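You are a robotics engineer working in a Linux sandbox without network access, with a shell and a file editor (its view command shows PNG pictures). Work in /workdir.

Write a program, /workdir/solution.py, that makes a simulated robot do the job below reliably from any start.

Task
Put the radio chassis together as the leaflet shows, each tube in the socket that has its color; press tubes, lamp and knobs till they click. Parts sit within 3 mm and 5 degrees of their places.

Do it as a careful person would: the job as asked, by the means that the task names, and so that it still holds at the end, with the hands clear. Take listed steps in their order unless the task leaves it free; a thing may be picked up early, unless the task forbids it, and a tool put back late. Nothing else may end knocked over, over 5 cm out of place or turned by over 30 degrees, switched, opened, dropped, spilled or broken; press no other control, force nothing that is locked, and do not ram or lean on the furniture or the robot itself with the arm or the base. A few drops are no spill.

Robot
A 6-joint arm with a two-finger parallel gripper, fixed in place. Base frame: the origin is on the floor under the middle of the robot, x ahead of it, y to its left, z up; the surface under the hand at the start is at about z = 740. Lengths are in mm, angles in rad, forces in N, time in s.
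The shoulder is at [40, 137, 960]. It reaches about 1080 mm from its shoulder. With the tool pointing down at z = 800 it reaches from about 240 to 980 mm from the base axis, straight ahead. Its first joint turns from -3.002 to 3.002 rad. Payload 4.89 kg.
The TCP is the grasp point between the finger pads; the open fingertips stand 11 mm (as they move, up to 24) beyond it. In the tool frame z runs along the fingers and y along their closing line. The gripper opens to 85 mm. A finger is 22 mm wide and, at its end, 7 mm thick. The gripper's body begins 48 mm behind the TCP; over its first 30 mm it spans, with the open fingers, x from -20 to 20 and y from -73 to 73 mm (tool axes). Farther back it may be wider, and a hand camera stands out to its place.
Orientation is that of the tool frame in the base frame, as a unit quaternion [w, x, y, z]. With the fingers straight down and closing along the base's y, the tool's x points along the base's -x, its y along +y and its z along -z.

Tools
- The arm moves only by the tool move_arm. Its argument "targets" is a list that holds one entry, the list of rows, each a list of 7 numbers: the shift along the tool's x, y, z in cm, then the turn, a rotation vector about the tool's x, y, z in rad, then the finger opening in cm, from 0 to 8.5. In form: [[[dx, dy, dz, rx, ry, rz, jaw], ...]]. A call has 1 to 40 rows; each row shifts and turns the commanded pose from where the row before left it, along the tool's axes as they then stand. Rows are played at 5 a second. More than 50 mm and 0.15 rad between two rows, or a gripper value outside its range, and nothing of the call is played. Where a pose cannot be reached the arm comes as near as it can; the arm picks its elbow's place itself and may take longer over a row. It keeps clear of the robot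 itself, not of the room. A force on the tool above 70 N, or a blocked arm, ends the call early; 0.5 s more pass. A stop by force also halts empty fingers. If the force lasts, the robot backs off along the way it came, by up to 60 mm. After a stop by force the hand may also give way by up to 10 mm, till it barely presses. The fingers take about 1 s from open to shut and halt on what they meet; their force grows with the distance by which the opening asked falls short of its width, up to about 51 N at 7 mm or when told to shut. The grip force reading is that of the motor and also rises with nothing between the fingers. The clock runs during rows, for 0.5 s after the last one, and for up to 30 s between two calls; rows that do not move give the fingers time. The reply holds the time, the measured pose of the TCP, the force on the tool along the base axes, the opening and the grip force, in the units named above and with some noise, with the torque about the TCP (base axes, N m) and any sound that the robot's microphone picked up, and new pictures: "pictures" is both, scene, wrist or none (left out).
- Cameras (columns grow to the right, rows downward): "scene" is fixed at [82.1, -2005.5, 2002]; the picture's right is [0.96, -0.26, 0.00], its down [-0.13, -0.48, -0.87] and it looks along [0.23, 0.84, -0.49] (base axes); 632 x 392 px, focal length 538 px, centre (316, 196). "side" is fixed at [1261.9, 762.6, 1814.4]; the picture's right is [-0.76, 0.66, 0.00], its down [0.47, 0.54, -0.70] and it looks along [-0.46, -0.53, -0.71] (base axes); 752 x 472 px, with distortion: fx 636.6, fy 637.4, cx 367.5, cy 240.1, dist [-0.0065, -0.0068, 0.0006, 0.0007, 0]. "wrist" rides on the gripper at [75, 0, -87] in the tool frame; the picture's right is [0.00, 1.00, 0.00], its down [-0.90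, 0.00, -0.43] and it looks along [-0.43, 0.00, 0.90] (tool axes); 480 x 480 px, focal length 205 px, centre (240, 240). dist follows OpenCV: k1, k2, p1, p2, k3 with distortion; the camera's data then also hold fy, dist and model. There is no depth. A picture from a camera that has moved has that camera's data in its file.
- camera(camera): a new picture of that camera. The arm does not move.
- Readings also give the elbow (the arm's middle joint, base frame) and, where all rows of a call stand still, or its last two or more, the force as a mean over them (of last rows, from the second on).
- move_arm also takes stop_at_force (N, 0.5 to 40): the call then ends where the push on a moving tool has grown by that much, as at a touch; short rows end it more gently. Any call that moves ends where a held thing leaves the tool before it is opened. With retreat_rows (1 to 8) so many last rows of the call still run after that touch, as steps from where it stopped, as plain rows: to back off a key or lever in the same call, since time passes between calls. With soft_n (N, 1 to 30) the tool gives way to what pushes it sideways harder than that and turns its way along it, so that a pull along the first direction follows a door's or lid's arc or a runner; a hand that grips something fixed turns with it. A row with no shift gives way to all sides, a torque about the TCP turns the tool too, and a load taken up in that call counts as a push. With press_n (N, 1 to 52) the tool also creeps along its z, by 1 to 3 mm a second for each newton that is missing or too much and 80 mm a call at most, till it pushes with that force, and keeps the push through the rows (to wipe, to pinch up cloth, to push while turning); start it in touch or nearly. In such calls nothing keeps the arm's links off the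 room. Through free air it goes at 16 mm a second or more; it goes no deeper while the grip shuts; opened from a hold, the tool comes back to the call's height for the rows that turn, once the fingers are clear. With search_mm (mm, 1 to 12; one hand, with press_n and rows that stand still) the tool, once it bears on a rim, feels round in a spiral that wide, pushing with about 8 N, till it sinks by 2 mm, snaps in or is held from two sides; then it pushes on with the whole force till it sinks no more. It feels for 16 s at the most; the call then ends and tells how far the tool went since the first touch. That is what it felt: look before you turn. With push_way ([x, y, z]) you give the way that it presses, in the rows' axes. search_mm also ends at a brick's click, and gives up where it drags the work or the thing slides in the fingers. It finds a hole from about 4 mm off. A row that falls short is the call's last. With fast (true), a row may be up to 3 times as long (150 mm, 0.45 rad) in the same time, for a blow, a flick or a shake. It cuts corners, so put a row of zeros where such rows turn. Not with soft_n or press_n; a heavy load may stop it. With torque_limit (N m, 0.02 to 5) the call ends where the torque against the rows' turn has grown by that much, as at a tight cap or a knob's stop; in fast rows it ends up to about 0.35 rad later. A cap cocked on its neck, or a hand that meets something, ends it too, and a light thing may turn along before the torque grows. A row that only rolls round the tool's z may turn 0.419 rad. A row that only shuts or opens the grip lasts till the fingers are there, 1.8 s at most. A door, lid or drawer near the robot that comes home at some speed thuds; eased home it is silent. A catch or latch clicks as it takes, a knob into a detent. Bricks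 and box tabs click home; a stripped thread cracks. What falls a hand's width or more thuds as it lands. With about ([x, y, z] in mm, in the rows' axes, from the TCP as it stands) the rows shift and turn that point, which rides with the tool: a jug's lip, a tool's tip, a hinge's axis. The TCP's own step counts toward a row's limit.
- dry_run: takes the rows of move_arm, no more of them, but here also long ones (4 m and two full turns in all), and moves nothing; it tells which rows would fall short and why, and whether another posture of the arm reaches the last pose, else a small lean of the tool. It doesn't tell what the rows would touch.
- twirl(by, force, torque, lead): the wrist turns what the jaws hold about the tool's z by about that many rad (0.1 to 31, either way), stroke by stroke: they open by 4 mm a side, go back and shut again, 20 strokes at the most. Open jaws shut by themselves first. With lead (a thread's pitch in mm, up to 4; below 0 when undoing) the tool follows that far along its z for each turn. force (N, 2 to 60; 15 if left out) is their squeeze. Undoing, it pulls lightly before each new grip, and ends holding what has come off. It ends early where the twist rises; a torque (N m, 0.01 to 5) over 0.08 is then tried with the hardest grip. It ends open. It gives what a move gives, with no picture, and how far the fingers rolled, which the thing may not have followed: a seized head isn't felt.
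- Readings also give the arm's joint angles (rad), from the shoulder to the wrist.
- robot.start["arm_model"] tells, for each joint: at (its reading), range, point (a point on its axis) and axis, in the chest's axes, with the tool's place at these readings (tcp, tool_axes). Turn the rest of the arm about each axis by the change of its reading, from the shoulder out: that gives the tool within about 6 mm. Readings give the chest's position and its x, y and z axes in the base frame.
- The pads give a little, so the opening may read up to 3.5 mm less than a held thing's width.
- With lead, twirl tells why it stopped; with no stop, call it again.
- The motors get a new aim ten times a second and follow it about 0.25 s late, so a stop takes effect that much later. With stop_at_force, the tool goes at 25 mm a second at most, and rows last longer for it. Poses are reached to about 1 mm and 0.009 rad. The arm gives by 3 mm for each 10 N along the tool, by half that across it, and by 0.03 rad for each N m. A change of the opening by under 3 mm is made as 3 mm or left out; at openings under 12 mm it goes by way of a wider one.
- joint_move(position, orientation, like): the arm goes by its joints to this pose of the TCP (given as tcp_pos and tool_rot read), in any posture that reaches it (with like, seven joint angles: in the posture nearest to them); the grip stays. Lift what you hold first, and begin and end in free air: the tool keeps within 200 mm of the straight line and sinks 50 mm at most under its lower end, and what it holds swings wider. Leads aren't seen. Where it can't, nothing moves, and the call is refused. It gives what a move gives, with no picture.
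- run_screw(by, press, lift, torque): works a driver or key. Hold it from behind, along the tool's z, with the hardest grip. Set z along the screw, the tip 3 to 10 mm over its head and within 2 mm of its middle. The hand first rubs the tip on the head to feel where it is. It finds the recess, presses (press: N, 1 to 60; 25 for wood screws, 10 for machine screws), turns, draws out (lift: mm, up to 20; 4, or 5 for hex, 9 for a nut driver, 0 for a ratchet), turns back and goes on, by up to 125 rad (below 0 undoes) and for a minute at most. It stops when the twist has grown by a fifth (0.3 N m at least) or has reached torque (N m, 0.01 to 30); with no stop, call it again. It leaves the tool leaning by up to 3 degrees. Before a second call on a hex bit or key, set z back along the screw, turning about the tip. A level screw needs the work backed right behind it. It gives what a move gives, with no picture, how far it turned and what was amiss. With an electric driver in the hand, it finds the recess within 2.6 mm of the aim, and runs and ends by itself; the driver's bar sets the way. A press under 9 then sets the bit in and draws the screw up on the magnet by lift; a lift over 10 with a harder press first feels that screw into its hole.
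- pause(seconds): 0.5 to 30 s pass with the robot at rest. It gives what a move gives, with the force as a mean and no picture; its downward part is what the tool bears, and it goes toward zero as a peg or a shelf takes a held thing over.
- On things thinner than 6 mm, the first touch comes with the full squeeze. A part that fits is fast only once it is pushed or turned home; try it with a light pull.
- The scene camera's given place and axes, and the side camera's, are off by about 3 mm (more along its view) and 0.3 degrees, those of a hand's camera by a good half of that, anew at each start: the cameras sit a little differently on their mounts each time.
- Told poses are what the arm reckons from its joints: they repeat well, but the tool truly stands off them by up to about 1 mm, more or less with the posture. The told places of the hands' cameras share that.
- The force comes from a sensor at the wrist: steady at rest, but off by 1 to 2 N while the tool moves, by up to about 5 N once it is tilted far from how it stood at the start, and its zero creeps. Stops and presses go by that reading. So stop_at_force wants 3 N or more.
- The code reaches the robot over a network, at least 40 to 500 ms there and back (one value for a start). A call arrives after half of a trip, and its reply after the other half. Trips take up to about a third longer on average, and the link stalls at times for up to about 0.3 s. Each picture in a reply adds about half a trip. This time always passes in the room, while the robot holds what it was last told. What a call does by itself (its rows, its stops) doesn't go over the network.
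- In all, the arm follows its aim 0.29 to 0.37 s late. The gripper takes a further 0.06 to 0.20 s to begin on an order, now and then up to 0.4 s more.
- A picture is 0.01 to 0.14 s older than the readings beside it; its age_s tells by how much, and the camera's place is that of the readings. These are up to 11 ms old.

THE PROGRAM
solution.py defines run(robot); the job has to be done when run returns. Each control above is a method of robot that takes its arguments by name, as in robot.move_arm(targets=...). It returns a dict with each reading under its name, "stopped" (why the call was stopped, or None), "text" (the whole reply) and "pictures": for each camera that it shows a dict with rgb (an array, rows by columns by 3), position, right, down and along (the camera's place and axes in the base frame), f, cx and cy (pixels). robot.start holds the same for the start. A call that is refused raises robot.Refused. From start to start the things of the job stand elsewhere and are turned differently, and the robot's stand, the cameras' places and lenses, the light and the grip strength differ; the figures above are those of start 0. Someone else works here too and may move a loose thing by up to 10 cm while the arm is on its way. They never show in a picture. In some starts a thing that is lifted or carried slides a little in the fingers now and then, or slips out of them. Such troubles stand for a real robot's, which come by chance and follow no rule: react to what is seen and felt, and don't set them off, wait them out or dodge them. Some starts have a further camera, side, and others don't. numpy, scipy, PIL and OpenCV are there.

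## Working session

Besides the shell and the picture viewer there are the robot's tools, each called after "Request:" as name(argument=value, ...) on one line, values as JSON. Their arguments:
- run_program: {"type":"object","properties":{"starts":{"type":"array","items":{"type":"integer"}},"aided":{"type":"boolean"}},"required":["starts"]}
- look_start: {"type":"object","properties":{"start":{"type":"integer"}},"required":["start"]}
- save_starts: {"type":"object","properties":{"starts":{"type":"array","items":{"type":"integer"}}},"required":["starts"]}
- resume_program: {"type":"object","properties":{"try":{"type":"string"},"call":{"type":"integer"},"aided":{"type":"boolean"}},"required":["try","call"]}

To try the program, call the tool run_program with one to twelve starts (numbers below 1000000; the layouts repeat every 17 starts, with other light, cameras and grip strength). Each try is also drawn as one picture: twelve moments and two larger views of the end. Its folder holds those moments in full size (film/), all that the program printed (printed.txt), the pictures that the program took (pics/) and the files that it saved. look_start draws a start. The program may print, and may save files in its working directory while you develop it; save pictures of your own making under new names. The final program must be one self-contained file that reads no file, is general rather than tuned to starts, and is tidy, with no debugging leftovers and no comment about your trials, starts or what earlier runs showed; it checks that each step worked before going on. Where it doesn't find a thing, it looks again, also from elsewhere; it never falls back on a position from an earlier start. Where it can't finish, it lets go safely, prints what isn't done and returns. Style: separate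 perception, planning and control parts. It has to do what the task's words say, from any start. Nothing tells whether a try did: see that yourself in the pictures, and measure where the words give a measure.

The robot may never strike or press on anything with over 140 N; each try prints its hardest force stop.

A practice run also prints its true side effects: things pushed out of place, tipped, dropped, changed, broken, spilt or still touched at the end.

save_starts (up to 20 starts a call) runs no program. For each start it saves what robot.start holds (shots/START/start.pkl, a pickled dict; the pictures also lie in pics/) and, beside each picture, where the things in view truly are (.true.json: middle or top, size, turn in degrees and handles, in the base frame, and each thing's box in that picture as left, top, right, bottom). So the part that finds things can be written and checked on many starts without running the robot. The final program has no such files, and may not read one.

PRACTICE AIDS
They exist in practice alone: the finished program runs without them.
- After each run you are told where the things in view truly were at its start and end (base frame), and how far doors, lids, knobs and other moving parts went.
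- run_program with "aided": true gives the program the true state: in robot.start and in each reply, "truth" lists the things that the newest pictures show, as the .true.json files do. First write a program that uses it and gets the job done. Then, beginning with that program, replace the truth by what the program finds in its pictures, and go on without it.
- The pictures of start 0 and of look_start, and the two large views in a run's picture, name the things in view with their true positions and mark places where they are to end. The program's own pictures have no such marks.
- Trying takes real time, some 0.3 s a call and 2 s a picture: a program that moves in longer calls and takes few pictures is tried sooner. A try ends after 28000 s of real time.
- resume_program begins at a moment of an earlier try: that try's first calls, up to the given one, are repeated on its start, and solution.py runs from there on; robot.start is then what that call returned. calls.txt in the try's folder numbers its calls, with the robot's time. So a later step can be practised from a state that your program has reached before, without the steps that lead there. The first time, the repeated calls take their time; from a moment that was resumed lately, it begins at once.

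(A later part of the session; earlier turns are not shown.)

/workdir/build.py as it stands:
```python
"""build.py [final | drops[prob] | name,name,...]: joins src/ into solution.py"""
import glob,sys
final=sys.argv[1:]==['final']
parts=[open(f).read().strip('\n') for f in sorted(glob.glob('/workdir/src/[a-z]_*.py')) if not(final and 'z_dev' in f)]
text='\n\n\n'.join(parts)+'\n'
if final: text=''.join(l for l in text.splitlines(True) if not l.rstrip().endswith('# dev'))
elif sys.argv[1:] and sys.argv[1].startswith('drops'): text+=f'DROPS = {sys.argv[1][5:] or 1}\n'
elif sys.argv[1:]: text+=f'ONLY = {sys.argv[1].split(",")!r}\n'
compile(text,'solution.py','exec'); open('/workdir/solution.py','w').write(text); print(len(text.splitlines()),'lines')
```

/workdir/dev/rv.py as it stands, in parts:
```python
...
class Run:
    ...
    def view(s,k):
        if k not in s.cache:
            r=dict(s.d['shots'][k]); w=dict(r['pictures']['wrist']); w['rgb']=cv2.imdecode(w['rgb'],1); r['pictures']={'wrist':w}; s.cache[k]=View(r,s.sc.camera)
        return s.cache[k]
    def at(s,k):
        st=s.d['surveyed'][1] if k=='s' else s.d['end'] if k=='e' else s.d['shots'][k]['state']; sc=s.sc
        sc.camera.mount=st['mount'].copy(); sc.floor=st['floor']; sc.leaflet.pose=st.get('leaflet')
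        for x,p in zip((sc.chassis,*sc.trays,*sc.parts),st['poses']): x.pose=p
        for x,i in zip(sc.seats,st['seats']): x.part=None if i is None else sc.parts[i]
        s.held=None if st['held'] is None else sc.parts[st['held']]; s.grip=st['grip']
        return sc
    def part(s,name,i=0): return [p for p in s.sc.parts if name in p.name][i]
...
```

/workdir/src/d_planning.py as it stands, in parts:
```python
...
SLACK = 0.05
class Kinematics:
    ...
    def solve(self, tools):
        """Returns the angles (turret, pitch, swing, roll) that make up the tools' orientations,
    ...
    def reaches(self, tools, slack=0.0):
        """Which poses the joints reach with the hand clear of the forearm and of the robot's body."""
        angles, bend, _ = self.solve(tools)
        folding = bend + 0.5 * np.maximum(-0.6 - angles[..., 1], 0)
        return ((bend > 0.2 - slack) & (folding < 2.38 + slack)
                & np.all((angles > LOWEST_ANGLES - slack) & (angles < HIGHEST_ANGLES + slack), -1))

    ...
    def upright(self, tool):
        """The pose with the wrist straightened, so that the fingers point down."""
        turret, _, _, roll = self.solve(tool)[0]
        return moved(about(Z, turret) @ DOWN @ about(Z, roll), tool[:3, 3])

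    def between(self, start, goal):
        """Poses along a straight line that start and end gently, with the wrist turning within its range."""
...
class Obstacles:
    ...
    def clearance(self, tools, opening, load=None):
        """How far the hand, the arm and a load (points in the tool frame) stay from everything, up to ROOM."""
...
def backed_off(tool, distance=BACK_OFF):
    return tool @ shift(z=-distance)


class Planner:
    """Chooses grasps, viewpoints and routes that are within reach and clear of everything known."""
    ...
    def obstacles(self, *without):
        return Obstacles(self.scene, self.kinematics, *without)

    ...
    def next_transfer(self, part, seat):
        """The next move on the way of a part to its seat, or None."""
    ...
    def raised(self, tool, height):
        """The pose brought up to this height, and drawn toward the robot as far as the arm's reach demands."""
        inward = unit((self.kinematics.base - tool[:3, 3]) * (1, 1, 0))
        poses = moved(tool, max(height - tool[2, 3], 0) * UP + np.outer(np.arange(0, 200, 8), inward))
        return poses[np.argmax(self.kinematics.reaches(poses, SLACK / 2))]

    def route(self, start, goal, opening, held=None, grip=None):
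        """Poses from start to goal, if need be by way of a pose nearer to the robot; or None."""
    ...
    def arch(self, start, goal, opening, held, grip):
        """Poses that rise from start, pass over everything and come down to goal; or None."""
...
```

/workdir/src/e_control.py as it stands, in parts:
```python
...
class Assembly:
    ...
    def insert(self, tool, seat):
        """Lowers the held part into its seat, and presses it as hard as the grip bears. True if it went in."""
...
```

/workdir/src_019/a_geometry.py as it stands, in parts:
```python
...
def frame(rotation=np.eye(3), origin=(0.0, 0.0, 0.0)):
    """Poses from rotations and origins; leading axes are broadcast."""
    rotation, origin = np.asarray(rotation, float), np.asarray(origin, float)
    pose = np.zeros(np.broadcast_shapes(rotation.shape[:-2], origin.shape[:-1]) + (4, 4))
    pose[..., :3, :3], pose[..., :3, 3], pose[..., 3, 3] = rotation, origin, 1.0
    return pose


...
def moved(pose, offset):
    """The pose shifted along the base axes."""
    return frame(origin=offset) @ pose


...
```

```bash
cd /workdir && sed -n 1,340p src/c_perception.py
```

```text
# ======================================================================================
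# Perception
# ======================================================================================

BIN_LOW, BIN_SIZE, BIN_COUNT = np.array([-1.0, -1.4, -2.2]), np.array([0.04, 0.05, 0.25]), (68, 52, 15)
VOXEL = 2.5
INSET = 2.5
TABLE_HEIGHT = 740.0
TABLE_AREA = (730, -80), (350, 680)
MIN_SUPPORT, MIN_WORTH, SURE_WORTH = 0.33, 0.55, 0.7


def read_pose(reply):
    return frame(Rotation.from_quat(np.roll(reply['tool_rot'], -1)).as_matrix(), reply['tcp_pos'])


def camera_pose(picture):
    axes = np.stack([picture['right'], picture['down'], picture['along']], 1)
    return frame(Rotation.from_matrix(axes).as_matrix(), picture['position'])


class Camera:
    """The wrist camera: its told and its true pose in the tool frame, and the colour of the light."""

    def __init__(self, start):
        tool = frame(Rotation.from_matrix(np.transpose(start['arm_model']['tool_axes'])).as_matrix(), start['tcp_pos'])
        self.told = inverse(tool) @ camera_pose(start['pictures']['wrist'])
        self.mount = self.told.copy()
        self.table_colour = self.likeness = None

    def learn_light(self, views):
        """Takes the commonest colour for the table's, and rates every colour for each material."""
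        colours = np.vstack([view.colours[:view.size[1] // 2:3, ::3].reshape(-1, 3) for view in views])
        self.table_colour = np.median(colours, 0)
        for width in (0.1, 0.06, 0.04, 0.04):
            self.table_colour = np.median(colours[length((colours - self.table_colour)[:, :2]) < width], 0)
        counts = np.bincount(self.colour_bin(colours), minlength=np.prod(BIN_COUNT)).reshape(BIN_COUNT)
        usual = ndimage.gaussian_filter(counts / len(colours), (0.8, 0.8, 1.2)).ravel() + 0.3 / counts.size
        bins = BIN_LOW + (np.indices(BIN_COUNT).reshape(3, -1).T + 0.5) * BIN_SIZE
        self.likeness = {}
        for name, mean in COLOURS.items():
            tint = np.array(mean[:2]) - GREY
            variance = np.diag([0, 0, 0.4 ** 2])
            variance[:2, :2] = np.outer(tint, tint) * 0.22 ** 2 + np.eye(2) * (0.04 + 0.03 * mean[2] ** 2) ** 2
            density = sum(share * (1 + dot(offset @ np.linalg.inv(variance), offset) / 6) ** -4.5
                          for share, offset in ((1, bins - mean), (0.35, bins - mean - SHADE)))
            self.likeness[name] = np.minimum(np.log(0.25 + 0.75 * density / density.sum() / usual), 3).astype(np.float32)

    def colour_bin(self, colours):
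        index = ((colours - self.table_colour - BIN_LOW) / BIN_SIZE).astype(int)
        return np.ravel_multi_index(np.moveaxis(index, -1, 0), BIN_COUNT, mode='clip')


class View:
    """A picture of the wrist camera, with the pose of the tool that it was taken from."""

    def __init__(self, reply, camera):
        picture = reply['pictures']['wrist']
        self.camera, self.focal = camera, picture['f']
        self.centre = np.array([picture['cx'], picture['cy']]) - 0.5
        self.tool = frame((camera_pose(picture) @ inverse(camera.told))[:3, :3], reply['tcp_pos'])
        self.opening = round(reply['gripper_width'])
        self.rgb = picture['rgb']
        self.size = np.array(self.rgb.shape[1::-1])
        self.tone = np.sqrt(cv2.GaussianBlur(self.rgb.astype(np.float32), (0, 0), 0.7) / 255 + 0.02)
        logs = np.log(cv2.GaussianBlur(self.rgb.astype(np.float32), (0, 0), 0.8) + 5)
        self.colours = np.dstack([logs[..., 0] - logs[..., 1], logs[..., 2] - logs[..., 1], logs.mean(-1)])
        self.grain = np.median(length(self.tone[:, 2:] - self.tone[:, :-2])) / 2

    @property
    def pose(self):
        return self.tool @ self.camera.mount

    def pixels(self, local):
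        """The pixels of points given in the camera's frame."""
        return self.centre + self.focal * local[..., :2] / np.maximum(local[..., 2:], 1.0)

    def project(self, points):
        return self.pixels(apply(inverse(self.pose), points))

    def frames(self, pixels, border=4):
        return np.all((pixels > border) & (pixels < self.size - 1 - border), -1)

    def sees(self, points, things):
        """Which points are in the picture and hidden neither by the hand nor by (shape, pose) things."""
        eye = self.pose[:3, 3]
        seen = self.frames(self.project(points))
        start = points + 0.6 * unit(eye - points)
        step = eye - start
        local = apply(inverse(self.tool), start), rotate(inverse(self.tool), step)
        for box in hand_boxes(self.opening):
            seen &= ~box.blocks(*local, -0.7)
        for shape, pose in things:
            offset = apply(pose, shape.middle) - start
            t = np.clip(dot(offset, step) / dot(step, step), 0, 1)
            near = seen & (length(offset - t[:, None] * step) < shape.radius + 2)
            if near.any():
                back = inverse(pose)
                seen[near] = ~shape.blocks(apply(back, start[near]), rotate(back, step[near]))
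        return seen

    def likeness(self, points, material):
        """How much more like this material than like anything else the points look, as a logarithm."""
        return self.camera.likeness[material][self.camera.colour_bin(lookup(self.colours, self.project(points)[None])[0])]

    def colour_bins(self, known):
        """The colour bin of each pixel; -1 where the hand or the hull of a known cloud of points shows."""
        bins = self.camera.colour_bin(self.colours).astype(np.float32)
        hand = [apply(self.tool, list(product(*zip(box.low, box.high)))) for box in hand_boxes(self.opening)]
        for cloud in hand + [cloud for cloud in known if apply(inverse(self.pose), cloud)[:, 2].min() > 30]:
            cv2.fillConvexPoly(bins, cv2.convexHull(self.project(cloud).round().astype(np.int32)), -1)
        return bins

    def find_edges(self, pixels, normals, reach):
        """The offsets along the normals of the best edges within reach, and their strengths (0..1)."""
        offsets = np.arange(-reach - 1, reach + 1.01, 1 / 3)
        line = pixels[:, None] + normals[:, None] * offsets[:, None]
        tangents = (normals[:, ::-1] * (-1, 1))[:, None]
        before, on, after = (lookup(self.tone, line + k * tangents, cv2.INTER_CUBIC) for k in (-1, 0, 1))
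        profile = (before + on + after) / 3
        slope = length(profile[:, 4:] - profile[:, :-4]) * 0.75
        peaks = (slope[:, 1:-1] >= slope[:, :-2]) & (slope[:, 1:-1] > slope[:, 2:])
        merit = peaks * slope[:, 1:-1] * np.exp(-0.5 * (offsets[3:-3] / (0.6 * reach)) ** 2)
        rows, best = np.arange(len(pixels)), merit.argmax(1) + 1
        left, peak, right = (slope[rows, best + k] for k in (-1, 0, 1))
        fraction = np.clip(0.5 * (left - right) / np.minimum(left - 2 * peak + right, -1e-9), -1, 1)
        across = np.maximum(peak - length(after - before)[rows, best + 2] / 2, 0) * merit.any(1)
        return offsets[best + 2] + fraction / 3, across ** 2 / (across ** 2 + (2.5 * self.grain + 0.004) ** 2)


def lookup(image, pixels, how=cv2.INTER_LINEAR):
    """The image's values at pixels given as an array of rows by columns by 2."""
    return cv2.remap(image, pixels.astype(np.float32), None, how)


@dataclass
class Match:
    """A pose fitted to pictures. `support` is the share of the edges in view that were found."""
    pose: np.ndarray
    support: float = 0.0
    count: float = 0.0


def edge_equations(view, points, tangents, pivot, reach):
    """Measures edges. Returns offsets, strengths and the offsets' slopes by body and camera motion."""
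    camera = view.pose
    local, direction = apply(inverse(camera), points), rotate(inverse(camera), tangents)
    pixels = view.pixels(local)
    along = view.pixels(local + 0.1 * direction) - pixels
    normals = unit(along)[:, ::-1] * (-1, 1)
    offsets, strengths = view.find_edges(pixels, normals, reach)
    slope = np.c_[normals, -dot(normals, local[:, :2]) / local[:, 2]] * (view.focal / local[:, 2:])
    in_base = rotate(camera, slope)
    return offsets, strengths, np.c_[in_base, np.cross(points - pivot, in_base), -slope, -np.cross(local, slope)]


def fit(shape, pose, views, others=(), reaches=(4, 3, 2, 2), freedom=(5, 5, 5, 0.3, 0.3, 0.3), axes=np.eye(3),
        fixed=np.zeros(3), calibrate=False):
    """Moves a shape till its edges lie on those in the pictures.

    `freedom` is the expected error of the pose along and about `axes`. Edges that only tell about
    the direction `fixed` count little. With `calibrate` the camera's mount is corrected as well.
    Neighbouring edge points share their errors, so together they count for no more than the
    shape's size warrants.
    """
    basis = np.kron(np.eye(2), axes)
    stiffness = np.zeros((12, 12))
    stiffness[:6, :6] = basis @ np.diag(1 / np.square(freedom)) @ basis.T
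    stiffness[6:, 6:] = np.diag(1 / np.square([4, 4, 4, 0.01, 0.01, 0.01])) * (1 if calibrate else 1e12)
    total, outlines = np.zeros(12), []
    for stage, reach in enumerate(reaches):
        if stage in (0, len(reaches) - 2):
            outlines = [(view, *visible_outline(shape, pose, view, others)) for view in views]
        pivot = apply(pose, shape.middle)
        equations = [edge_equations(view, apply(pose, points), rotate(pose, tangents), pivot, reach)
                     for view, points, tangents in outlines if len(points)]
        if not equations:
            return Match(pose)
        offsets, strengths, slopes = (np.concatenate(column) for column in zip(*equations))
        emphasis = 1 - 0.9 * (unit(slopes[:, :3]) @ fixed) ** 2
        step, trust = np.zeros(12), emphasis * min(1, 0.4 * shape.radius * len(equations) / emphasis.sum())
        for width in np.geomspace(0.6 * reach, max(0.5, 0.25 * reach), 5):
            weights = trust * strengths / (1 + ((offsets - slopes @ step) / width) ** 2) ** 2
            normal = slopes.T @ (slopes * weights[:, None]) + stiffness
            step = np.linalg.solve(normal, slopes.T @ (weights * offsets) - stiffness @ total)
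        total += step
        pose = moved(turned(pose, step[3:6], pivot), step[:3])
        if calibrate:
            views[0].camera.mount = views[0].camera.mount @ frame(origin=step[6:9]) @ turn(step[9:])
    support = np.average(strengths * np.exp(-((offsets - slopes @ step) / 0.9) ** 2), weights=emphasis)
    return Match(pose, support, emphasis.sum())


def visible_outline(shape, pose, view, others):
    eye = apply(inverse(pose), view.pose[:3, 3])
    points, tangents = shape.outline(eye)
    sideways = length(np.cross(unit(eye - points), tangents)) > 0.25
    points, tangents = points[sideways], tangents[sideways]
    seen = view.sees(apply(pose, points), [(shape, pose), *others])
    return points[seen], tangents[seen]


def own_colour(materials, rise):
    """Which faces show their material's colour. Bright metal mirrors the table unless its normal rises."""
    return (materials != 'mirror') | (rise > 0.5)


def colour_agreement(shape, pose, views, others):
    """How well the pictures show each of a shape's materials where the pose puts it (0: by chance)."""
    pick = np.random.default_rng(0).permutation(len(shape.points))[:500]
    points, normals, colours = apply(pose, shape.points[pick]), rotate(pose, shape.normals[pick]), shape.colours[pick]
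    ratings = {}
    for view in views:
        seen = dot(normals, unit(view.pose[:3, 3] - points)) > 0.35
        seen[seen] = view.sees(points[seen], [(shape, pose), *others])
        for name in set(colours[seen]):
            these = seen & (colours == name)
            ratings.setdefault(name, []).extend(view.likeness(points[these], name) * own_colour(name, normals[these, 2]))
    weights = [np.sqrt(len(values)) for values in ratings.values()]
    return np.average([np.mean(values) for values in ratings.values()], weights=weights) if ratings else 0.0


class ColourVolume:
    """For each material, how much each point over the table looks like it, averaged over the views."""

    def __init__(self, views, low, high, materials, known):
        self.low = np.array(low, float)
        columns, rows, levels = np.ceil((high - self.low) / VOXEL).astype(int)
        table = np.stack([views[0].camera.likeness[name] for name in materials], 1)
        values = np.zeros((len(materials), levels, rows, columns), np.int8)
        pictures = [(view, view.colour_bins(known)) for view in views]
        for level in range(levels):
            total, count = np.zeros((rows * columns, len(materials)), np.float32), np.ones(rows * columns, np.float32)
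            for view, bins in pictures:
                plane = (inverse(view.pose) @ frame(np.eye(3) * VOXEL, self.low + level * VOXEL * Z))[:3, [0, 1, 3]]
                lens = np.array([[view.focal, 0, view.centre[0]], [0, view.focal, view.centre[1]], [0, 0, 1]])
                seen = cv2.warpPerspective(bins, lens @ plane, (columns, rows), borderValue=-1,
                                           flags=cv2.INTER_NEAREST | cv2.WARP_INVERSE_MAP).ravel()
                depth = plane[2, 0] * np.arange(columns) + plane[2, 1] * np.arange(rows)[:, None] + plane[2, 2]
                inside = np.flatnonzero((seen >= 0) & (depth.ravel() > 40) & (depth.ravel() < 520))
                total[inside] += table[seen[inside].astype(int)]
                count[inside] += 1
            values[:, level] = np.round(32 * total / count[:, None]).T.reshape(-1, rows, columns)
        self.layers, self.size = dict(zip(materials, values)), (levels, rows, columns)

    def contrast(self, material, size):
        """The likeness to a material, less that of the surroundings; a rim is only a thin line."""
        layers = self.layers[material]
        if material == 'rim':
            return layers - ndimage.uniform_filter(layers, (1, 5, 5), np.int16)
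        return layers - ndimage.uniform_filter(np.maximum(layers, 0), (1, round(size / VOXEL), round(size / VOXEL)), np.int16)

    @staticmethod
    def probes(thing, rest):
        """Points that show from above on a resting thing, with their materials and weights."""
        shape = thing.shape
        free = ~shape.blocks(shape.points + 0.5 * shape.normals, np.tile(200 * rest[2, :3], (len(shape.points), 1)))
        rise = rotate(rest, shape.normals)[:, 2]
        free &= (rise > -0.05) & own_colour(shape.colours, rise)
        probes = []
        for name in sorted(set(shape.colours[free])):
            inside = shape.points - (INSET if name != 'rim' else 0) * shape.normals
            choice = np.random.default_rng(0).permutation(inside[free & (shape.colours == name)])
            weight = np.sqrt(len(choice)) * (2 if name == thing.colour else 1)
            probes += [(point, name, weight / len(choice[:30])) for point in apply(rest, choice[:30])]
        points, names, weights = zip(*probes)
        return np.array(points), names, np.float32(weights / np.sum(weights))

    def proposals(self, thing, heights, count, allowed):
        """The likeliest poses of a thing that rests at one of these heights and in an allowed place."""
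        levels, rows, columns = self.size
        shape = thing.shape
        edge = int(shape.radius / VOXEL) + 2
        contrast = {name: np.pad(self.contrast(name, 2 * shape.radius), ((0, 0), (edge, edge), (edge, edge)))
                    for name in set(shape.colours)}
        places = self.low + np.insert(np.indices((columns, rows)).T, 2, 0, -1) * VOXEL
        penalty = np.where(allowed(places), 0, -999).astype(np.float32)
        found = []
        for rest in thing.rests:
            rest = moved(rest, -apply(rest, shape.middle) * (1, 1, 0) - apply(rest, shape.cloud)[:, 2].min() * Z)
            points, names, weights = self.probes(thing, rest)
            turns = thing.symmetry if abs(rest[2, 2]) > 0.999 else 1
            headings = spread(0, 2 * np.pi / turns, max(0.07, 9 / shape.radius)) if turns else [0.0]
            for heading, height in product(headings, heights):
                cells = np.round((apply(about(Z, heading), points) + (height - self.low[2]) * Z) / VOXEL).astype(int)
                score = penalty.copy()
                for (x, y, z), name, weight in zip(cells + (edge, edge, 0), names, weights):
                    score += weight * contrast[name][np.clip(z, 0, levels - 1), y:y + rows, x:x + columns]
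                for _ in range(4):
                    _, best, _, (x, y) = cv2.minMaxLoc(score)
                    found.append((best, shift(*places[y, x, :2], height) @ about(Z, heading) @ rest))
                    cv2.circle(score, (x, y), 7, -999, -1)
        return distinct(thing, found, count)

    def tumbled(self, thing, count, allowed):
        """The likeliest poses of a thing that may lie any way, by a random search."""
        shape, random = thing.shape, np.random.default_rng(0)
        names = sorted(set(shape.colours))
        contrast = np.array([self.contrast(name, 2 * shape.radius) for name in names])
        groups = [random.permutation(np.flatnonzero(shape.colours == name)) for name in names]
        weights = np.concatenate([np.full(len(group[:50]), np.sqrt(len(group)) / len(group[:50])) for group in groups])
        chosen = np.concatenate([group[:50] for group in groups])
        material, normals = np.searchsorted(names, shape.colours[chosen]), shape.normals[chosen]
        points = shape.points[chosen] - (INSET if thing.colour != 'rim' else 0) * normals
        marked = material == names.index(thing.colour)

        def score(poses):
            x, y, z = np.moveaxis(np.round((apply(poses, points) - self.low) / VOXEL).astype(int), -1, 0)
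            values = contrast.take(np.ravel_multi_index((material, z, y, x), contrast.shape, mode='clip'))
            rise = poses[:, 2, :3] @ normals.T
            shown = weights * (1 + marked) * (rise > -0.3) * own_colour(shape.colours[chosen], rise)
            middles = apply(poses, shape.middle) * (1, 1, 0) + self.low * Z
            return np.where(allowed(middles) & (z.min(1) >= -1), dot(values, shown) / (shown.sum(1) + 1e-9), -999)

        chances = np.maximum(contrast[names.index(thing.colour)].ravel(), 0.01).astype(float) ** 3
        cells = np.unravel_index(random.choice(len(chances), 30000, p=chances / chances.sum()), self.size)
        poses = frame(Rotation.random(30000, random).as_matrix(), self.low + VOXEL * np.stack(cells[::-1], 1))
        poses = poses @ frame(origin=-random.choice(points[marked], len(poses)))
        poses = poses[np.argsort(-np.concatenate([score(chunk) for chunk in np.split(poses, 10)]))[:3000]]
        blocks = np.floor(apply(poses, shape.middle) / (0.5 * shape.radius, 0.5 * shape.radius, 25))
        poses = poses[np.sort(np.unique(np.c_[blocks, np.arange(len(poses)) % 4], axis=0, return_index=True)[1])[:400]]
        centred, values = frame(origin=shape.middle), score(poses)
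        for size in np.geomspace(8, 1.5, 120):
            steps = random.normal(0, size, (2, len(poses), 3))
            trials = moved(poses @ centred @ turn(steps[0] / shape.radius) @ inverse(centred), 0.5 * steps[1])
            better = (trial_values := score(trials)) > values
            poses[better], values[better] = trials[better], trial_values[better]
        return distinct(thing, zip(values, poses), count)


def anywhere(places):
    return np.ones(places.shape[:-1], bool)


def distinct(thing, scored_poses, count):
    """The best of the poses, leaving out those that are much like a better one."""
    middle, kept = thing.shape.middle, []
    spacing = np.clip(0.6 * thing.shape.radius, 15, 40)
    for _, pose in sorted(scored_poses, key=lambda entry: -entry[0]):
        close = [other for other in kept if length(apply(other, middle) - apply(pose, middle)) < spacing]
```

```bash
cd /workdir && sed -n 341,660p src/c_perception.py
```

```text
        if len(close) < 4 and all(length(rotation_vector(inverse(other) @ thing.spun_like(pose, other))) > 0.5
                                  or abs(other[2, 3] - pose[2, 3]) > 5 for other in close):
            kept.append(pose)
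            if len(kept) == count:
                break
    return kept


class Scene:
    """Where the chassis, the trays and the parts are, as far as the pictures have shown."""

    def __init__(self, start):
        self.camera = Camera(start)
        self.floor = TABLE_HEIGHT
        self.chassis = Thing('chassis', chassis_shape(), 'blue', tilts(0))
        self.trays = [Thing('tube tray', tube_tray_shape(), 'dark wood', tilts(0)),
                      Thing('parts tray', parts_tray_shape(), 'wood', tilts(0))]
        self.leaflet = Thing('leaflet', leaflet_shape(), 'white', tilts(0))
        self.parts = kit()
        self.steps = leaflet_steps()
        self.seats = sum(self.steps, [])

    def things(self, *without):
        return [thing for thing in (self.chassis, *self.trays, *self.parts)
                if thing.pose is not None and thing not in without]

    def bodies(self, *without):
        return [(thing.shape, thing.pose) for thing in self.things(*without)]

    def seated_parts(self):
        return [seat.part for seat in self.seats if seat.part]

    def loose_parts(self):
        return [part for part in self.parts if part not in self.seated_parts()]

    def open_seats(self):
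        """The empty seats of the first unfinished step."""
        steps = ([seat for seat in seats if seat.part is None] for seats in self.steps)
        steps = ([seat for seat in seats if not skip(seat)] for seats in steps)  # dev
        return next(filter(None, steps), [])

    def free_seat_of(self, part):
        for seat in self.seats:
            if seat.part is part:
                seat.part = None

    def is_stray(self, part):
        """Whether a part lies on the chassis outside its seat."""
        if part.pose is None or any(seat.name == part.name and self.is_seated(part, seat) for seat in self.seats):
            return False
        x, y, z = apply(inverse(self.chassis.pose), part.middle)
        return abs(x) < 110 and abs(y) < 170 and z > DECK

    def seat_pose(self, seat):
        return self.chassis.pose @ shift(*seat.place)

    def leaflet_gap(self, points):
        """How far points stay from the leaflet. Till it is found, all behind the chassis is taken to be it."""
        if self.chassis.pose is None:
            return np.full(points.shape[:-1], np.inf)
        pose, reach = (self.chassis.pose @ shift(110), np.inf) if self.leaflet.pose is None else (self.leaflet.pose, 235)
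        x, y, z = np.moveaxis(apply(inverse(pose), points), -1, 0)
        return np.maximum(np.cos(LEAFLET_SLOPE) * z - np.sin(LEAFLET_SLOPE) * x - 2, np.abs(y) - reach)

    def before_leaflet(self, places):
        return self.leaflet_gap(places) > -3

    def beside_chassis(self, places):
        return self.before_leaflet(places) & np.any(np.abs(apply(inverse(self.chassis.pose), places)[..., :2]) > (95, 155), -1)

    def near_trays(self, places):
        near = [length(places - tray.pose[:3, 3]) < 260 if tray.pose is not None else anywhere(places) for tray in self.trays]
        return self.beside_chassis(places) & np.any(near, 0)

    def clear_of_fixtures(self, places):
        fixtures = self.things(*self.parts)
        return self.beside_chassis(places) & np.all([length(places - thing.pose[:3, 3]) > 190 for thing in fixtures], 0)

    def volume(self, wanted, views, middle, reach, height=110):
        """The colours of the wanted things in a box on the table, as far as no known part explains them."""
        corner, middle = np.array([*np.broadcast_to(reach, 2), 0]), np.array([*middle[:2], self.floor])
        materials = sorted({name for thing in wanted for name in thing.shape.colours})
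        known = [apply(part.pose, part.shape.cloud) for part in self.things(self.chassis, *self.trays, *wanted)]
        if self.chassis.pose is not None and self.chassis not in wanted:
            known += [apply(self.chassis.pose @ solid.at, solid.faces(4)[0]) for solid in self.chassis.shape.solids[1:]]
        return ColourVolume(views, middle - corner, middle + corner + height * Z, materials, known)

    @staticmethod
    def nearest_views(views, point, count):
        views = [view for view in views if view.sees(point[None], [])[0]]
        return sorted(views, key=lambda view: length(view.pose[:3, 3] - point))[:count]

    def overlaps(self, thing, pose):
        """Whether a thing in this pose would lie in the table, the leaflet, the chassis or another part."""
        points = apply(pose, thing.shape.points[::3] - 2 * thing.shape.normals[::3])
        inside = (self.leaflet_gap(points) < -5) & (self.leaflet.pose is not None)
        for other in self.things(thing, *self.trays):
            if length(other.middle - points[0]) < other.shape.radius + 2 * thing.shape.radius:
                inside |= other.shape.blocks(apply(inverse(other.pose), points), 0 * points + 0.01)
                if other.name == thing.name and length(other.middle - apply(pose, thing.shape.middle)) < 15:
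                    return True
        return points[:, 2].min() < self.floor - 3 or inside.mean() > 0.15

    def floats(self, thing, pose):
        """Whether a thing in this pose would hang in the air, touching nothing and higher than a tray could hold it."""
        points = apply(pose, thing.shape.cloud)
        others = cKDTree(np.vstack([apply(other.pose, other.shape.cloud) for other in self.things(thing)]))
        on_tray = any(tray.pose is None or length(points - tray.middle).min() < 160 for tray in self.trays)
        return points[:, 2].min() > self.floor + 4 + on_tray * DIAL_BLOCK and others.query(points)[0].min() > 5

    def rate(self, thing, match, views):
        """The worth of a match by its edges and colours; 0 if it isn't to be believed."""
        if match.count < 25 or match.support < MIN_SUPPORT:
            return 0.0
        colour = colour_agreement(thing.shape, match.pose, views, self.bodies(thing))
        needed = -0.5 if thing.colour == 'rim' else 0.1
        return match.support + 0.1 * colour if colour > needed else 0.0

    def find_fixture(self, thing, volume, views, allowed):
        """Looks for the chassis or a tray, which stand flat on the table."""
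        matches = [fit(thing.shape, pose, self.nearest_views(views, pose[:3, 3], 6), self.bodies(thing),
                       (9, 7, 5, 4, 3, 2, 2), (9, 9, 1.5, 1e-4, 1e-4, 0.06))
                   for pose in volume.proposals(thing, [self.floor], 10, allowed)]
        best = max(matches, key=lambda match: match.support)
        report(f'  {thing.name} {[round(float(m.support), 2) for m in matches]}')  # dev
        if best.support > 0.25:
            self.place_fixture(thing, best.pose)
        return best.support > 0.25

    def find_leaflet(self, views):
        """Looks for the leaflet, which stands behind the chassis and faces it."""
        matches = []
        for x, y in product((140, 190), range(-180, 181, 60)):
            pose = self.chassis.pose @ shift(x, y)
            matches.append(fit(self.leaflet.shape, pose, self.nearest_views(views, pose[:3, 3], 8), self.bodies(),
                               (40, 30, 22, 16, 12, 8, 5, 3, 2, 2), (40, 40, 1.5, 1e-4, 1e-4, 0.2)))
        best = max(matches, key=lambda match: match.support)
        report(f'  leaflet {[round(float(m.support), 2) for m in matches]}')  # dev
        self.leaflet.pose = best.pose if best.support > 0.4 else None

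    def adjust_tray(self, tray, views):
        """Fits a tray from several poses near its own, as shadows and its outline can mislead."""
        views = self.nearest_views(views, tray.middle, 7)
        changes = [about(Z, np.pi), *shift([0, 5, -5, 0, 0], [0, 0, 0, 5, -5])]
        matches = [fit(tray.shape, tray.pose @ change, views, self.bodies(tray), (4, 3, 2, 2), (3, 3, 0.5, 1e-4, 1e-4, 0.03))
                   for change in changes]
        tray.pose = max(matches, key=lambda match: match.support).pose
        report(f'  adjust {tray.name} {[round(float(m.support), 2) for m in matches]} {describe(tray)}')  # dev

    def calibrate(self, views):
        """Corrects the camera's mount so that the chassis looks right from all sides."""
        views = self.nearest_views(views, self.chassis.middle, 14)
        match = fit(self.chassis.shape, self.chassis.pose, views, self.bodies(self.chassis), (7, 6, 5, 4, 3, 2, 2),
                    (5, 5, 5, 1e-4, 1e-4, 0.05), calibrate=True)
        self.chassis.pose, self.floor = match.pose, match.pose[2, 3]

    def find_part(self, part, proposals, views, bar=MIN_WORTH):
        """Fits a part to the pictures from each proposed pose, and takes the best fit if it is good enough.

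        A fit to few pictures has to be better. One of bright metal may be worse, as its outline is faint.
        """
        best, found = bar - 0.1 * (part.colour == 'rim'), None
        part.lose()
        for pose in proposals:
            near = self.nearest_views(views, apply(pose, part.shape.middle), 5)
            match = fit(part.shape, pose, near, self.bodies(), (10, 7, 5, 3, 2, 2), (6, 6, 6, 0.25, 0.25, 0.25))
            worth = self.rate(part, match, near) - (0.6, 0.45, 0.15, 0.05, 0, 0)[len(near)]
            if worth > best and not self.floats(part, match.pose) and not self.overlaps(part, match.pose):
                best, found = worth, match.pose
        part.pose = found
        report(f'  found {part.name} {best:.2f} {describe(part)}')  # dev
        return found is not None and self.track(part, self.nearest_views(views, part.middle, 6))

    def find_parts(self, views):
        """Looks by the trays for the parts that are still missing. True if all are found."""
        for _ in range(2):
            missing = [part for part in self.parts if part.pose is None]
            volume = self.volume(missing, views, *TABLE_AREA) if missing else None
            for part in missing:
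                heights = self.floor + np.array([DIAL_BLOCK] if part.name == 'dial plate' else [0, 6])
                self.find_part(part, volume.proposals(part, heights, 14, self.near_trays), views)
        return all(part.pose is not None for part in self.parts)

    def find_again(self, thing, views, middles, reach, bar=SURE_WORTH):
        """Looks round some places for a thing that has been moved or has fallen, on whatever it may rest."""
        if thing not in self.parts:
            return self.find_fixture(thing, self.volume([thing], views, middles[0], reach), views, anywhere)
        proposals = [self.seat_pose(seat) for seat in self.seats if seat.name == thing.name]
        heights = self.floor + np.array([0, 6, DIAL_BLOCK if thing.name == 'dial plate' else 14, DECK, DECK + 9])
        count = max(30 // len(middles), 10)
        for middle in middles:
            volume = self.volume([thing], views, middle, reach, 160)
            proposals += volume.proposals(thing, heights, count, self.before_leaflet)
            proposals += volume.tumbled(thing, count, self.before_leaflet)
        return self.find_part(thing, proposals, views, bar)

    def find_anywhere(self, thing, views):
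        """Looks all over the table; for a part patch by patch, so that no look-alike crowds it out."""
        if thing not in self.parts:
            return self.find_again(thing, views, TABLE_AREA[:1], TABLE_AREA[1])
        patches = list(product(spread(400, 1180, 260), self.chassis.middle[1] + spread(-620, 620, 250)))
        return self.find_again(thing, views, patches, 130 + thing.shape.radius, MIN_WORTH)

    def track(self, part, views, error=1.5):
        """Corrects a part's pose from fresh pictures. False if it isn't where it was."""
        others = self.bodies(part)
        angle = 2 * error / part.shape.radius
        match = fit(part.shape, part.pose, views, others, (5, 3, 2, 2), (error,) * 3 + (angle,) * 3)
        if match.support < 0.5 and len(views) > 1:
            wider = fit(part.shape, part.pose, views, others, (14, 10, 7, 5, 3, 2, 2), (6, 6, 6, 0.25, 0.25, 0.25))
            match = wider if wider.support > max(match.support + 0.1, 0.45) else match
        lean = angle_between(match.pose[:3, 2], UP)
        if lean < 0.04 + 0.9 / part.shape.radius:
            upright = turned(match.pose, unit(np.cross(match.pose[:3, 2], UP)) * lean, apply(match.pose, part.shape.middle))
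            level = fit(part.shape, upright, views, others, (2, 2), (1, 1, 1, 1e-4, 1e-4, angle))
            match = level if level.support > match.support - 0.03 else match
        believed = self.rate(part, match, views) > 0
        report(f'  track {part.name} {believed} {match.support:.2f} n{match.count:.0f} {change(part, part.pose, match.pose)}')  # dev
        if believed:
            part.pose = match.pose
        return believed

    def doubts(self, thing, views):
        """Whether the pictures should show a thing in its place, and don't."""
        size, others = thing.shape.radius, self.bodies(thing)
        matches = [fit(thing.shape, thing.pose, [view], others, (3, 2), (1.5,) * 3 + (2 / size,) * 3)
                   for view in views if length(view.pose[:3, 3] - thing.middle) < 260 + 2 * size]
        matches = [match for match in matches if match.count >= max(size, 20)]
        if not matches:
            return False
        supports, counts = [match.support for match in matches], [match.count for match in matches]
        if np.average(supports, weights=counts) < 0.35: report(f'  watch {thing.name} {np.round(supports, 2)}')  # dev
        if thing not in self.parts:
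            return max(supports) < 0.16
        return np.average(supports, weights=counts) < (0.27 if len(matches) > 1 else 0.18)

    def drop_doubted(self, parts, views):
        """Forgets the poses of the parts that are doubted, and frees their seats. Returns those parts."""
        doubted = [part for part in parts if self.doubts(part, views)]
        for part in doubted:
            report(f'DISPLACED {part.name}')  # dev
            part.lose()
            self.free_seat_of(part)
        return doubted

    def place_fixture(self, thing, pose):
        """Sets the pose of a tray, or of the chassis together with the parts on it."""
        for seat in self.seats:
            if seat.part and thing is self.chassis:
                seat.part.pose = pose @ inverse(thing.pose) @ seat.part.pose
        thing.pose = pose

    def is_seated(self, part, seat):
        goal = self.seat_pose(seat)
        error = inverse(goal) @ part.spun_like(part.pose, goal)
        return length(apply(error, part.shape.middle) - part.shape.middle) < 4 and length(rotation_vector(error)) < 0.12

    def track_chassis(self, view):
        """Corrects the chassis's pose from a fresh picture. False if it isn't where it was."""
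        for reaches, error in (((3, 2, 2), 0.7), ((16, 12, 8, 5, 3, 2, 2), 10)):
            match = fit(self.chassis.shape, self.chassis.pose, [view], self.bodies(self.chassis), reaches,
                        (error, error, 0.4, 1e-4, 1e-4, error / 150))
            report(f'  chassis {match.support:.2f} n{match.count:.0f} {change(self.chassis, self.chassis.pose, match.pose)}')  # dev
            if match.support > MIN_SUPPORT:
                self.place_fixture(self.chassis, match.pose)
                return True
        return False

    @staticmethod
    def track_held(part, grip, view, pick):
        """The tool's pose in the held part's frame as the picture shows it; None if it can't be told.

        A part that has moved in the fingers has swung about their closing line, and has slid the
        way that was down at some time since the tool was at `pick`. One picture tells little about
        depth, so the larger such a move, the more clearly it has to show.
        """
        shape, pose, tool = part.shape, view.tool @ inverse(grip), view.tool
        pads, closing = apply(tool, (0, 0, 10)), tool[:3, 1]
        size = length(apply(pose, shape.cloud) - pads).max()
        best = steady = fit(shape, pose, [view], [], (4, 3, 2, 2), (1, 0.4, 1, 0.006, 0.025, 0.006), tool[:3, :3], closing)

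        def worth(match):
            edges = (match.support - 0.25) * min(match.count / max(steady.count, 1), 1.2)
            return edges + 0.2 * colour_agreement(shape, match.pose, [view], [])

        most = worth(steady) + 0.06
        slants = spread(*sorted(np.arctan2(-at[2, 0], -at[2, 2]) for at in (pick, tool)), 0.5)
        swings = np.arange(-5, 6) * min(0.1, 3.5 / size)
        for slant, slide, swing in product(slants, np.arange(0, min(17, 0.5 * size), 3), swings):
            axes = (tool @ about(Y, slant))[:3, :3]
            start = moved(turned(pose, swing * closing, pads), slide * axes[:, 2])
            match = fit(shape, start, [view], [], (4, 3, 2), (1, 0.4, 1.5, 0.006, 0.025, 0.006), axes, closing)
            move = match.pose @ inverse(pose)
            handicap = 0.012 * length(apply(move, pads) - pads) + 1.2 * abs(rotation_vector(move) @ closing)
            if match.support > steady.support - 0.1 and (value := worth(match) - handicap) > most:
                best, most = match, value
        report(f'  held {part.name} {best.support:.2f} n{best.count:.0f} {change(part, pose, best.pose, view.tool)}')  # dev
        return inverse(best.pose) @ tool if best.support > 0.25 else None

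    def turn_dot_up(self, can, views):
        """Makes the can's pose point to its end with the dark dot. False if the pictures don't tell."""
        vote = 0.0
        for (sign, z), view in product(((1, 60.5), (-1, -0.5)), views):
            spot, around = (apply(can.pose, radius * circle(radius, 1) + z * Z) for radius in (1.5, 8.5))
            if sign * dot(can.pose[:3, 2], unit(view.pose[:3, 3] - spot[0])) > 0.35 and view.sees(spot, self.bodies(can)).all():
                inner, outer = (np.median(lookup(view.colours, view.project(points)[None])[0], 0) for points in (spot, around))
                vote += sign * ((outer - inner) @ (1, -0.3, 0.6) - 0.22)
        report(f'  dot vote {vote:.2f}')  # dev
        if vote < -0.1:
            can.pose = can.pose @ shift(z=60) @ about(Y, np.pi)
        return abs(vote) > 0.1
```

```bash
cd /workdir && python build.py && cat > dev/t60.py <<'EOF'
from t44 import *
r=Run('019_start417'); sc=r.at(112); p=r.part('can',0); pl=Planner(sc,r.start); seat=[s for s in sc.seats if s.name==p.name and s.part is None][0]
t=pl.next_transfer(p,seat); a=r.view(111).tool; b=backed_off(t.pick.tool); K=pl.kinematics
print(a[:3,3],b[:3,3],K.solve(a)[:2],K.solve(b)[:2], K.reaches(b,SLACK))
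halfway = moved(K.upright(b), (a - b)[:3, 3] / 2); via = pl.raised(halfway, sc.floor + 260)
print('via',via[:3,3],K.solve(via)[:2])
ob=pl.obstacles(None)
for s,g in ((a,b),(a,via),(via,b)):
    print('--')
    for height in sc.floor+25+np.arange(105,300,45):
        first,last=pl.raised(s,height),pl.raised(g,height)
        legs=[K.between(x,y) for x,y in ((s,first),(first,last),(last,g))]
        print(height,[bool(K.reaches(l[:-1],SLACK).all()) for l in legs],[round(float(ob.clearance(l,44.5).min()),1) for l in legs],[round(float(K.solve(l)[1].min()),2) for l in legs])
EOF
cd dev && python t60.py
```

```text
2148 lines
[941.8   2.5 903.2] [936.68 -77.91 849.9 ] (array([-0.04, -0.  , -0.4 ,  1.56]), np.float64(0.4319181472579317)) (array([-0.42,  0.32,  0.67,  1.08]), np.float64(0.3558375326128122)) True
via [ 931.25  -37.36 1000.41] (array([-0.2, -0. ,  0. ,  1.3]), np.float64(0.21014929960447848))
--
870.4148634394161 [True, False, True] [12.0, 12.0, 9.4] [0.43, 0.0, 0.34]
915.4148634394161 [True, False, True] [12.0, 12.0, 9.4] [0.4, 0.0, 0.32]
960.4148634394161 [True, False, True] [12.0, 12.0, 9.4] [0.22, 0.0, 0.28]
1005.4148634394161 [True, False, True] [12.0, 12.0, 9.4] [0.26, 0.0, 0.31]
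1050.414863439416 [True, False, True] [12.0, 12.0, 9.4] [0.24, 0.0, 0.29]
--
870.4148634394161 [True, True, True] [12.0, 12.0, 12.0] [0.43, 0.21, 0.21]
915.4148634394161 [True, True, True] [12.0, 12.0, 12.0] [0.4, 0.21, 0.21]
960.4148634394161 [True, True, True] [12.0, 12.0, 12.0] [0.22, 0.16, 0.21]
1005.4148634394161 [True, True, True] [12.0, 12.0, 12.0] [0.26, 0.23, 0.21]
1050.414863439416 [True, True, True] [12.0, 12.0, 12.0] [0.24, 0.19, 0.21]
--
870.4148634394161 [True, False, True] [12.0, 12.0, 9.4] [0.21, 0.0, 0.34]
915.4148634394161 [True, False, True] [12.0, 12.0, 9.4] [0.21, 0.0, 0.32]
960.4148634394161 [True, False, True] [12.0, 12.0, 9.4] [0.21, 0.0, 0.28]
1005.4148634394161 [True, False, True] [12.0, 12.0, 9.4] [0.27, 0.0, 0.31]
1050.414863439416 [True, False, True] [12.0, 12.0, 9.4] [0.24, 0.0, 0.29]
```

```bash
cd /workdir && cat > /tmp/e.py <<'EOF'
import sys; sys.path.insert(0,'/workdir/dev')
from ed import *
between('D',"        halfway = moved(self.kinematics.upright(goal)","        legs = [self.arch(","""        halfway = (start + goal)[:3, 3] / 2
        nearer = halfway + 0.12 * (self.kinematics.base - halfway) * (1, 1, 0)
        via = self.raised(frame(self.kinematics.upright(goal)[:3, :3], nearer), self.scene.floor + 220)
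""")
EOF
cat dev/ed.py; python /tmp/e.py; sed -n '/def route/,/def arch/p' src/d_planning.py
```

```text
def sub(f,a,b,n=1):
    f={'A':'a_geometry','B':'b_models','C':'c_perception','D':'d_planning','E':'e_control','Z':'z_dev'}[f]; f=f'/workdir/src/{f}.py'
    s=open(f).read(); assert s.count(a)==n,(f,a,s.count(a)); open(f,'w').write(s.replace(a,b))
def between(f,a,b,new):
    f={'A':'a_geometry','B':'b_models','C':'c_perception','D':'d_planning','E':'e_control','Z':'z_dev'}[f]; f=f'/workdir/src/{f}.py'
    s=open(f).read(); assert s.count(a)==1,(a,s.count(a)); i=s.index(a); j=s.index(b,i) if b else len(s); open(f,'w').write(s[:i]+new+s[j:])
    def route(self, start, goal, opening, held=None, grip=None):
        """Poses from start to goal, if need be by way of a pose nearer to the robot; or None."""
        direct = self.arch(start, goal, opening, held, grip)
        if direct is not None or not self.kinematics.reaches(goal, SLACK):
            return direct
        halfway = (start + goal)[:3, 3] / 2
        nearer = halfway + 0.12 * (self.kinematics.base - halfway) * (1, 1, 0)
        via = self.raised(frame(self.kinematics.upright(goal)[:3, :3], nearer), self.scene.floor + 220)
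        legs = [self.arch(a, b, opening, held, grip) for a, b in ((start, via), (via, goal))]
        return None if any(leg is None for leg in legs) else np.concatenate(legs)

    def arch(self, start, goal, opening, held, grip):
```

```bash
cd /workdir && python build.py && cat > dev/t60.py <<'EOF'
from t44 import *
r=Run('019_start417'); sc=r.at(112); p=r.part('can',0); pl=Planner(sc,r.start); seat=[s for s in sc.seats if s.name==p.name and s.part is None][0]
t=pl.next_transfer(p,seat); a=r.view(111).tool; b=backed_off(t.pick.tool); K=pl.kinematics
R=pl.route(a,b,44.5); print(None if R is None else (len(R),R[::3,:3,3], K.solve(R)[1][::3]))
EOF
cd dev && python t60.py; cat lg.py; cat ../summ.py | head -40
```

```text
2149 lines
(29, array([[939.61,   1.78, 904.36],
       [910.21,  -7.92, 919.92],
       [865.31, -22.73, 943.69],
       [835.91, -32.43, 959.26],
       [837.64, -34.86, 956.99],
       [856.6 , -43.1 , 940.42],
       [885.2 , -55.53, 915.41],
       [913.8 , -67.96, 890.41],
       [932.76, -76.21, 873.84],
       [936.68, -77.91, 860.16]]), array([0.45, 0.67, 0.91, 1.05, 1.03, 0.92, 0.73, 0.52, 0.35, 0.34]))
"""lg.py run-prefix: one line per part and start"""
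import sys,glob,re
for d in sorted(glob.glob(f'/workdir/runs/{sys.argv[1]}*')):
    try: L=open(d+'/log.txt').read().split('\n')
    except FileNotFoundError: print(d,'no log'); continue
    out=[]; full=len(sys.argv)>2
    for l in L:
        t=l.strip()
        if t.startswith('SURVEYED'): out.append(re.sub(r'\s+',' ',t[9:])+'\n')
        elif t.startswith('TROUBLE'): out.append('!!'+t[8:]+'\n')
        elif t.startswith('PLAN'):
            m=re.search(r'PLAN (.*?) \[.*lean (\S+) (\S+)',t); a,b=map(int,m[2].split('>'))
            if full or b>20 or m[3]=='stage': out.append(f"{m[1].split()[0]}:{m[2]}{'S' if m[3]=='stage' else ''}")
        elif t.startswith('FELT'): out.append('felt-'+t.split()[1])
        elif t.startswith('found') and (' 0.00 ' in t or any('views' in o for o in out)): out.append('<'+' '.join(t.split('[')[0].split()[1:])+'>')
        elif t.startswith('SEATED'):
            v=[float(x) for x in re.findall(r'-?\d+\.\d*',t)]
            if max(map(abs,v[:3]))>2.2 or max(map(abs,v[3:]))>3.5: out.append('('+re.sub(r'\s+',' ',t[7:])+')')
    s=int(d.split('start')[-1]); print(f'== {s} L{s%17} seated {sum("SEATED" in l for l in L)}',' '.join(out))
import json,glob,pickle
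for s in range(17):
    d={}
    th=[]
    for c in ['side','scene','wrist']:
        try: t=json.load(open(f'shots/{s}/pics/000_{c}.true.json'))['things']
        except: continue
        for x in t:
            k=(x['name'],tuple(x['centre']))
            if k not in d: d[k]=x
    st=pickle.load(open(f'shots/{s}/start.pkl','rb'))
    print('==',s,st['tcp_pos'],st['tool_rot'],list(st['pictures']),st['chest position'], st['pictures']['wrist']['f'], st['pictures']['wrist'].get('dist'))
    for k in sorted(d):
        x=d[k]; print('  ',x['name'].ljust(20),[int(a) for a in x['centre']],[int(a) for a in x['size']],int(x['yaw']),x['tilt'],[int(a) for a in x['foot_top_z']])
```

```bash
cd /workdir && python build.py final && awk 'length>120 {print FILENAME": "FNR": "length": "$0}' solution.py; python -m pyflakes solution.py 2>&1 | head
```

```text
2065 lines
solution.py: 284: 121:         return (np.vstack([self.rounded_edges(eye), creases[:, 0]] + [(middle + radius * side)[seen] for side in sides]),
solution.py: 307: 121:     'aluminium': (0.11, 0.16, 0.3), 'rim': (0.11, 0.14, 0.3), 'mirror': (0.08, 0.17, 0.05), 'brass': (0.33, -0.55, -0.4),
solution.py: 366: 122:     return Shape(lathe((0, 9.5), (1, 10.4, 'aluminium', False), (11.6, 10.4, 'aluminium', True), (61, 10.4, 'blue', True),
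solution.py: 436: 132:                   cost + 0.1 * rank + (lean / (45 if lean > 0 else 38)) ** 2 + 0.5 * (1 - depth / max(depths)) + 0.06 * abs(offset))
solution.py: 447: 126:             found.append(Grasp(tool, width, 0.04 * length(spot[:3, 3] - thing.shape.middle) + 4 / depth + 0.15 * abs(offset)))
solution.py: 555: 125:                  + grasps(30, [shift(z=15) @ ALONG_Z @ way for way in BOTH_WAYS], (0,), (3, 4.5), (0, 4, -4, 8, -8), cost=5),
solution.py: 659: 121:             self.likeness[name] = np.minimum(np.log(0.25 + 0.75 * density / density.sum() / usual), 3).astype(np.float32)
solution.py: 716: 122:         return self.camera.likeness[material][self.camera.colour_bin(lookup(self.colours, self.project(points)[None])[0])]
solution.py: 830: 121:             ratings.setdefault(name, []).extend(view.likeness(points[these], name) * own_colour(name, normals[these, 2]))
solution.py: 863: 126:         return layers - ndimage.uniform_filter(np.maximum(layers, 0), (1, round(size / VOXEL), round(size / VOXEL)), np.int16)
solution.py: 1012: 121:         pose, reach = (self.chassis.pose @ shift(110), np.inf) if self.leaflet.pose is None else (self.leaflet.pose, 235)
solution.py: 1020: 127:         return self.before_leaflet(places) & np.any(np.abs(apply(inverse(self.chassis.pose), places)[..., :2]) > (95, 155), -1)
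solution.py: 1023: 126:         near = [length(places - tray.pose[:3, 3]) < 260 if tray.pose is not None else anywhere(places) for tray in self.trays]
solution.py: 1094: 125:         matches = [fit(tray.shape, tray.pose @ change, views, self.bodies(tray), (4, 3, 2, 2), (3, 3, 0.5, 1e-4, 1e-4, 0.03))
solution.py: 1161: 124:             upright = turned(match.pose, unit(np.cross(match.pose[:3, 2], UP)) * lean, apply(match.pose, part.shape.middle))
solution.py: 1223: 123:         best = steady = fit(shape, pose, [view], [], (4, 3, 2, 2), (1, 0.4, 1, 0.006, 0.025, 0.006), tool[:3, :3], closing)
solution.py: 1247: 128:             if sign * dot(can.pose[:3, 2], unit(view.pose[:3, 3] - spot[0])) > 0.35 and view.sees(spot, self.bodies(can)).all():
solution.py: 1248: 127:                 inner, outer = (np.median(lookup(view.colours, view.project(points)[None])[0], 0) for points in (spot, around))
solution.py: 1296: 128:         bend = np.arccos(np.clip((out ** 2 + up ** 2 - self.upper ** 2 - self.fore ** 2) / (2 * self.upper * self.fore), -1, 1))
solution.py: 1414: 127:             costs += 3 * ((length((tools - failed)[:, :3, 3]) < 9) & (length(rotation_vector(inverse(failed) @ tools)) < 0.35))
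solution.py: 1426: 122:                 gap = min(shut, obstacles.clearance(backed_off(tools[k], np.array([0, 12, 28, BACK_OFF])), opening).min())
solution.py: 1436: 126:         return self.stance(self.spins(part, target) @ grip, width, obstacles, seat.depth + HOVER if seat else LIFT, ((7, 0),))
solution.py: 1453: 130:         return lru_cache(None)(lambda grasp: self.stance(sources @ grasp.tool, grasp.width, obstacles, LIFT, plays, part.shunned))
solution.py: 1472: 126:         corners = np.array([thing.pose[:3, 3] for thing in (self.scene.chassis, *self.scene.trays) if thing.pose is not None])
solution.py: 1482: 122:             poses += list(about(Z, spread(0, 2 * np.pi / turns, 1.05 if turns == 1 else 0.5)) @ rest) if turns else [rest]
solution.py: 1483: 127:         return [moved(pose, spot - apply(pose, part.shape.middle) * (1, 1, 0) - apply(pose, part.shape.cloud)[:, 2].min() * UP)
solution.py: 1571: 129:                 poses.append(self.raised(about(Z, angle) @ shift(radius, 0, self.scene.floor) @ DOWN, self.scene.floor + height))
solution.py: 1576: 134:         changes = np.array(list(product((0, 0.4, -0.4, 0.9, -0.9, 1.5, -1.5, 2.3, -2.3, 3.1), (0, 0.15, 0.3, 0.5), (0, 25, 55, 100))))
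solution.py: 1584: 134:             if tools[k, 2, 3] > self.scene.floor + CARRY_HEIGHT + 15 and obstacles.clearance(tools[k:k + 1], FULL_OPENING)[0] >= ROOM:
solution.py: 1732: 127:             arm.follow(kinematics.between(arm.aim, self.planner.raised(kinematics.upright(arm.aim), height)), stop_at_force=10)
solution.py: 1748: 125:             if pose is not None and self.planner.route(self.arm.aim, pose, self.arm.width, self.held, self.grip) is not None:
solution.py: 1882: 129:             if length((stance.tool - previous)[:3, 3]) < 2.5 and length(rotation_vector(inverse(previous) @ stance.tool)) < 0.04:
solution.py: 1978: 121:         """Takes a part that has fallen on the chassis off it, unless it belongs in this seat. False if there is none."""
solution.py: 1990: 138:         part = min(parts, key=lambda part: part.failures - 2 * scene.is_stray(part) - (0 if part.pose is None else 0.5 * part.pose[2, 2]))
python3.13: No module named pyflakes
```

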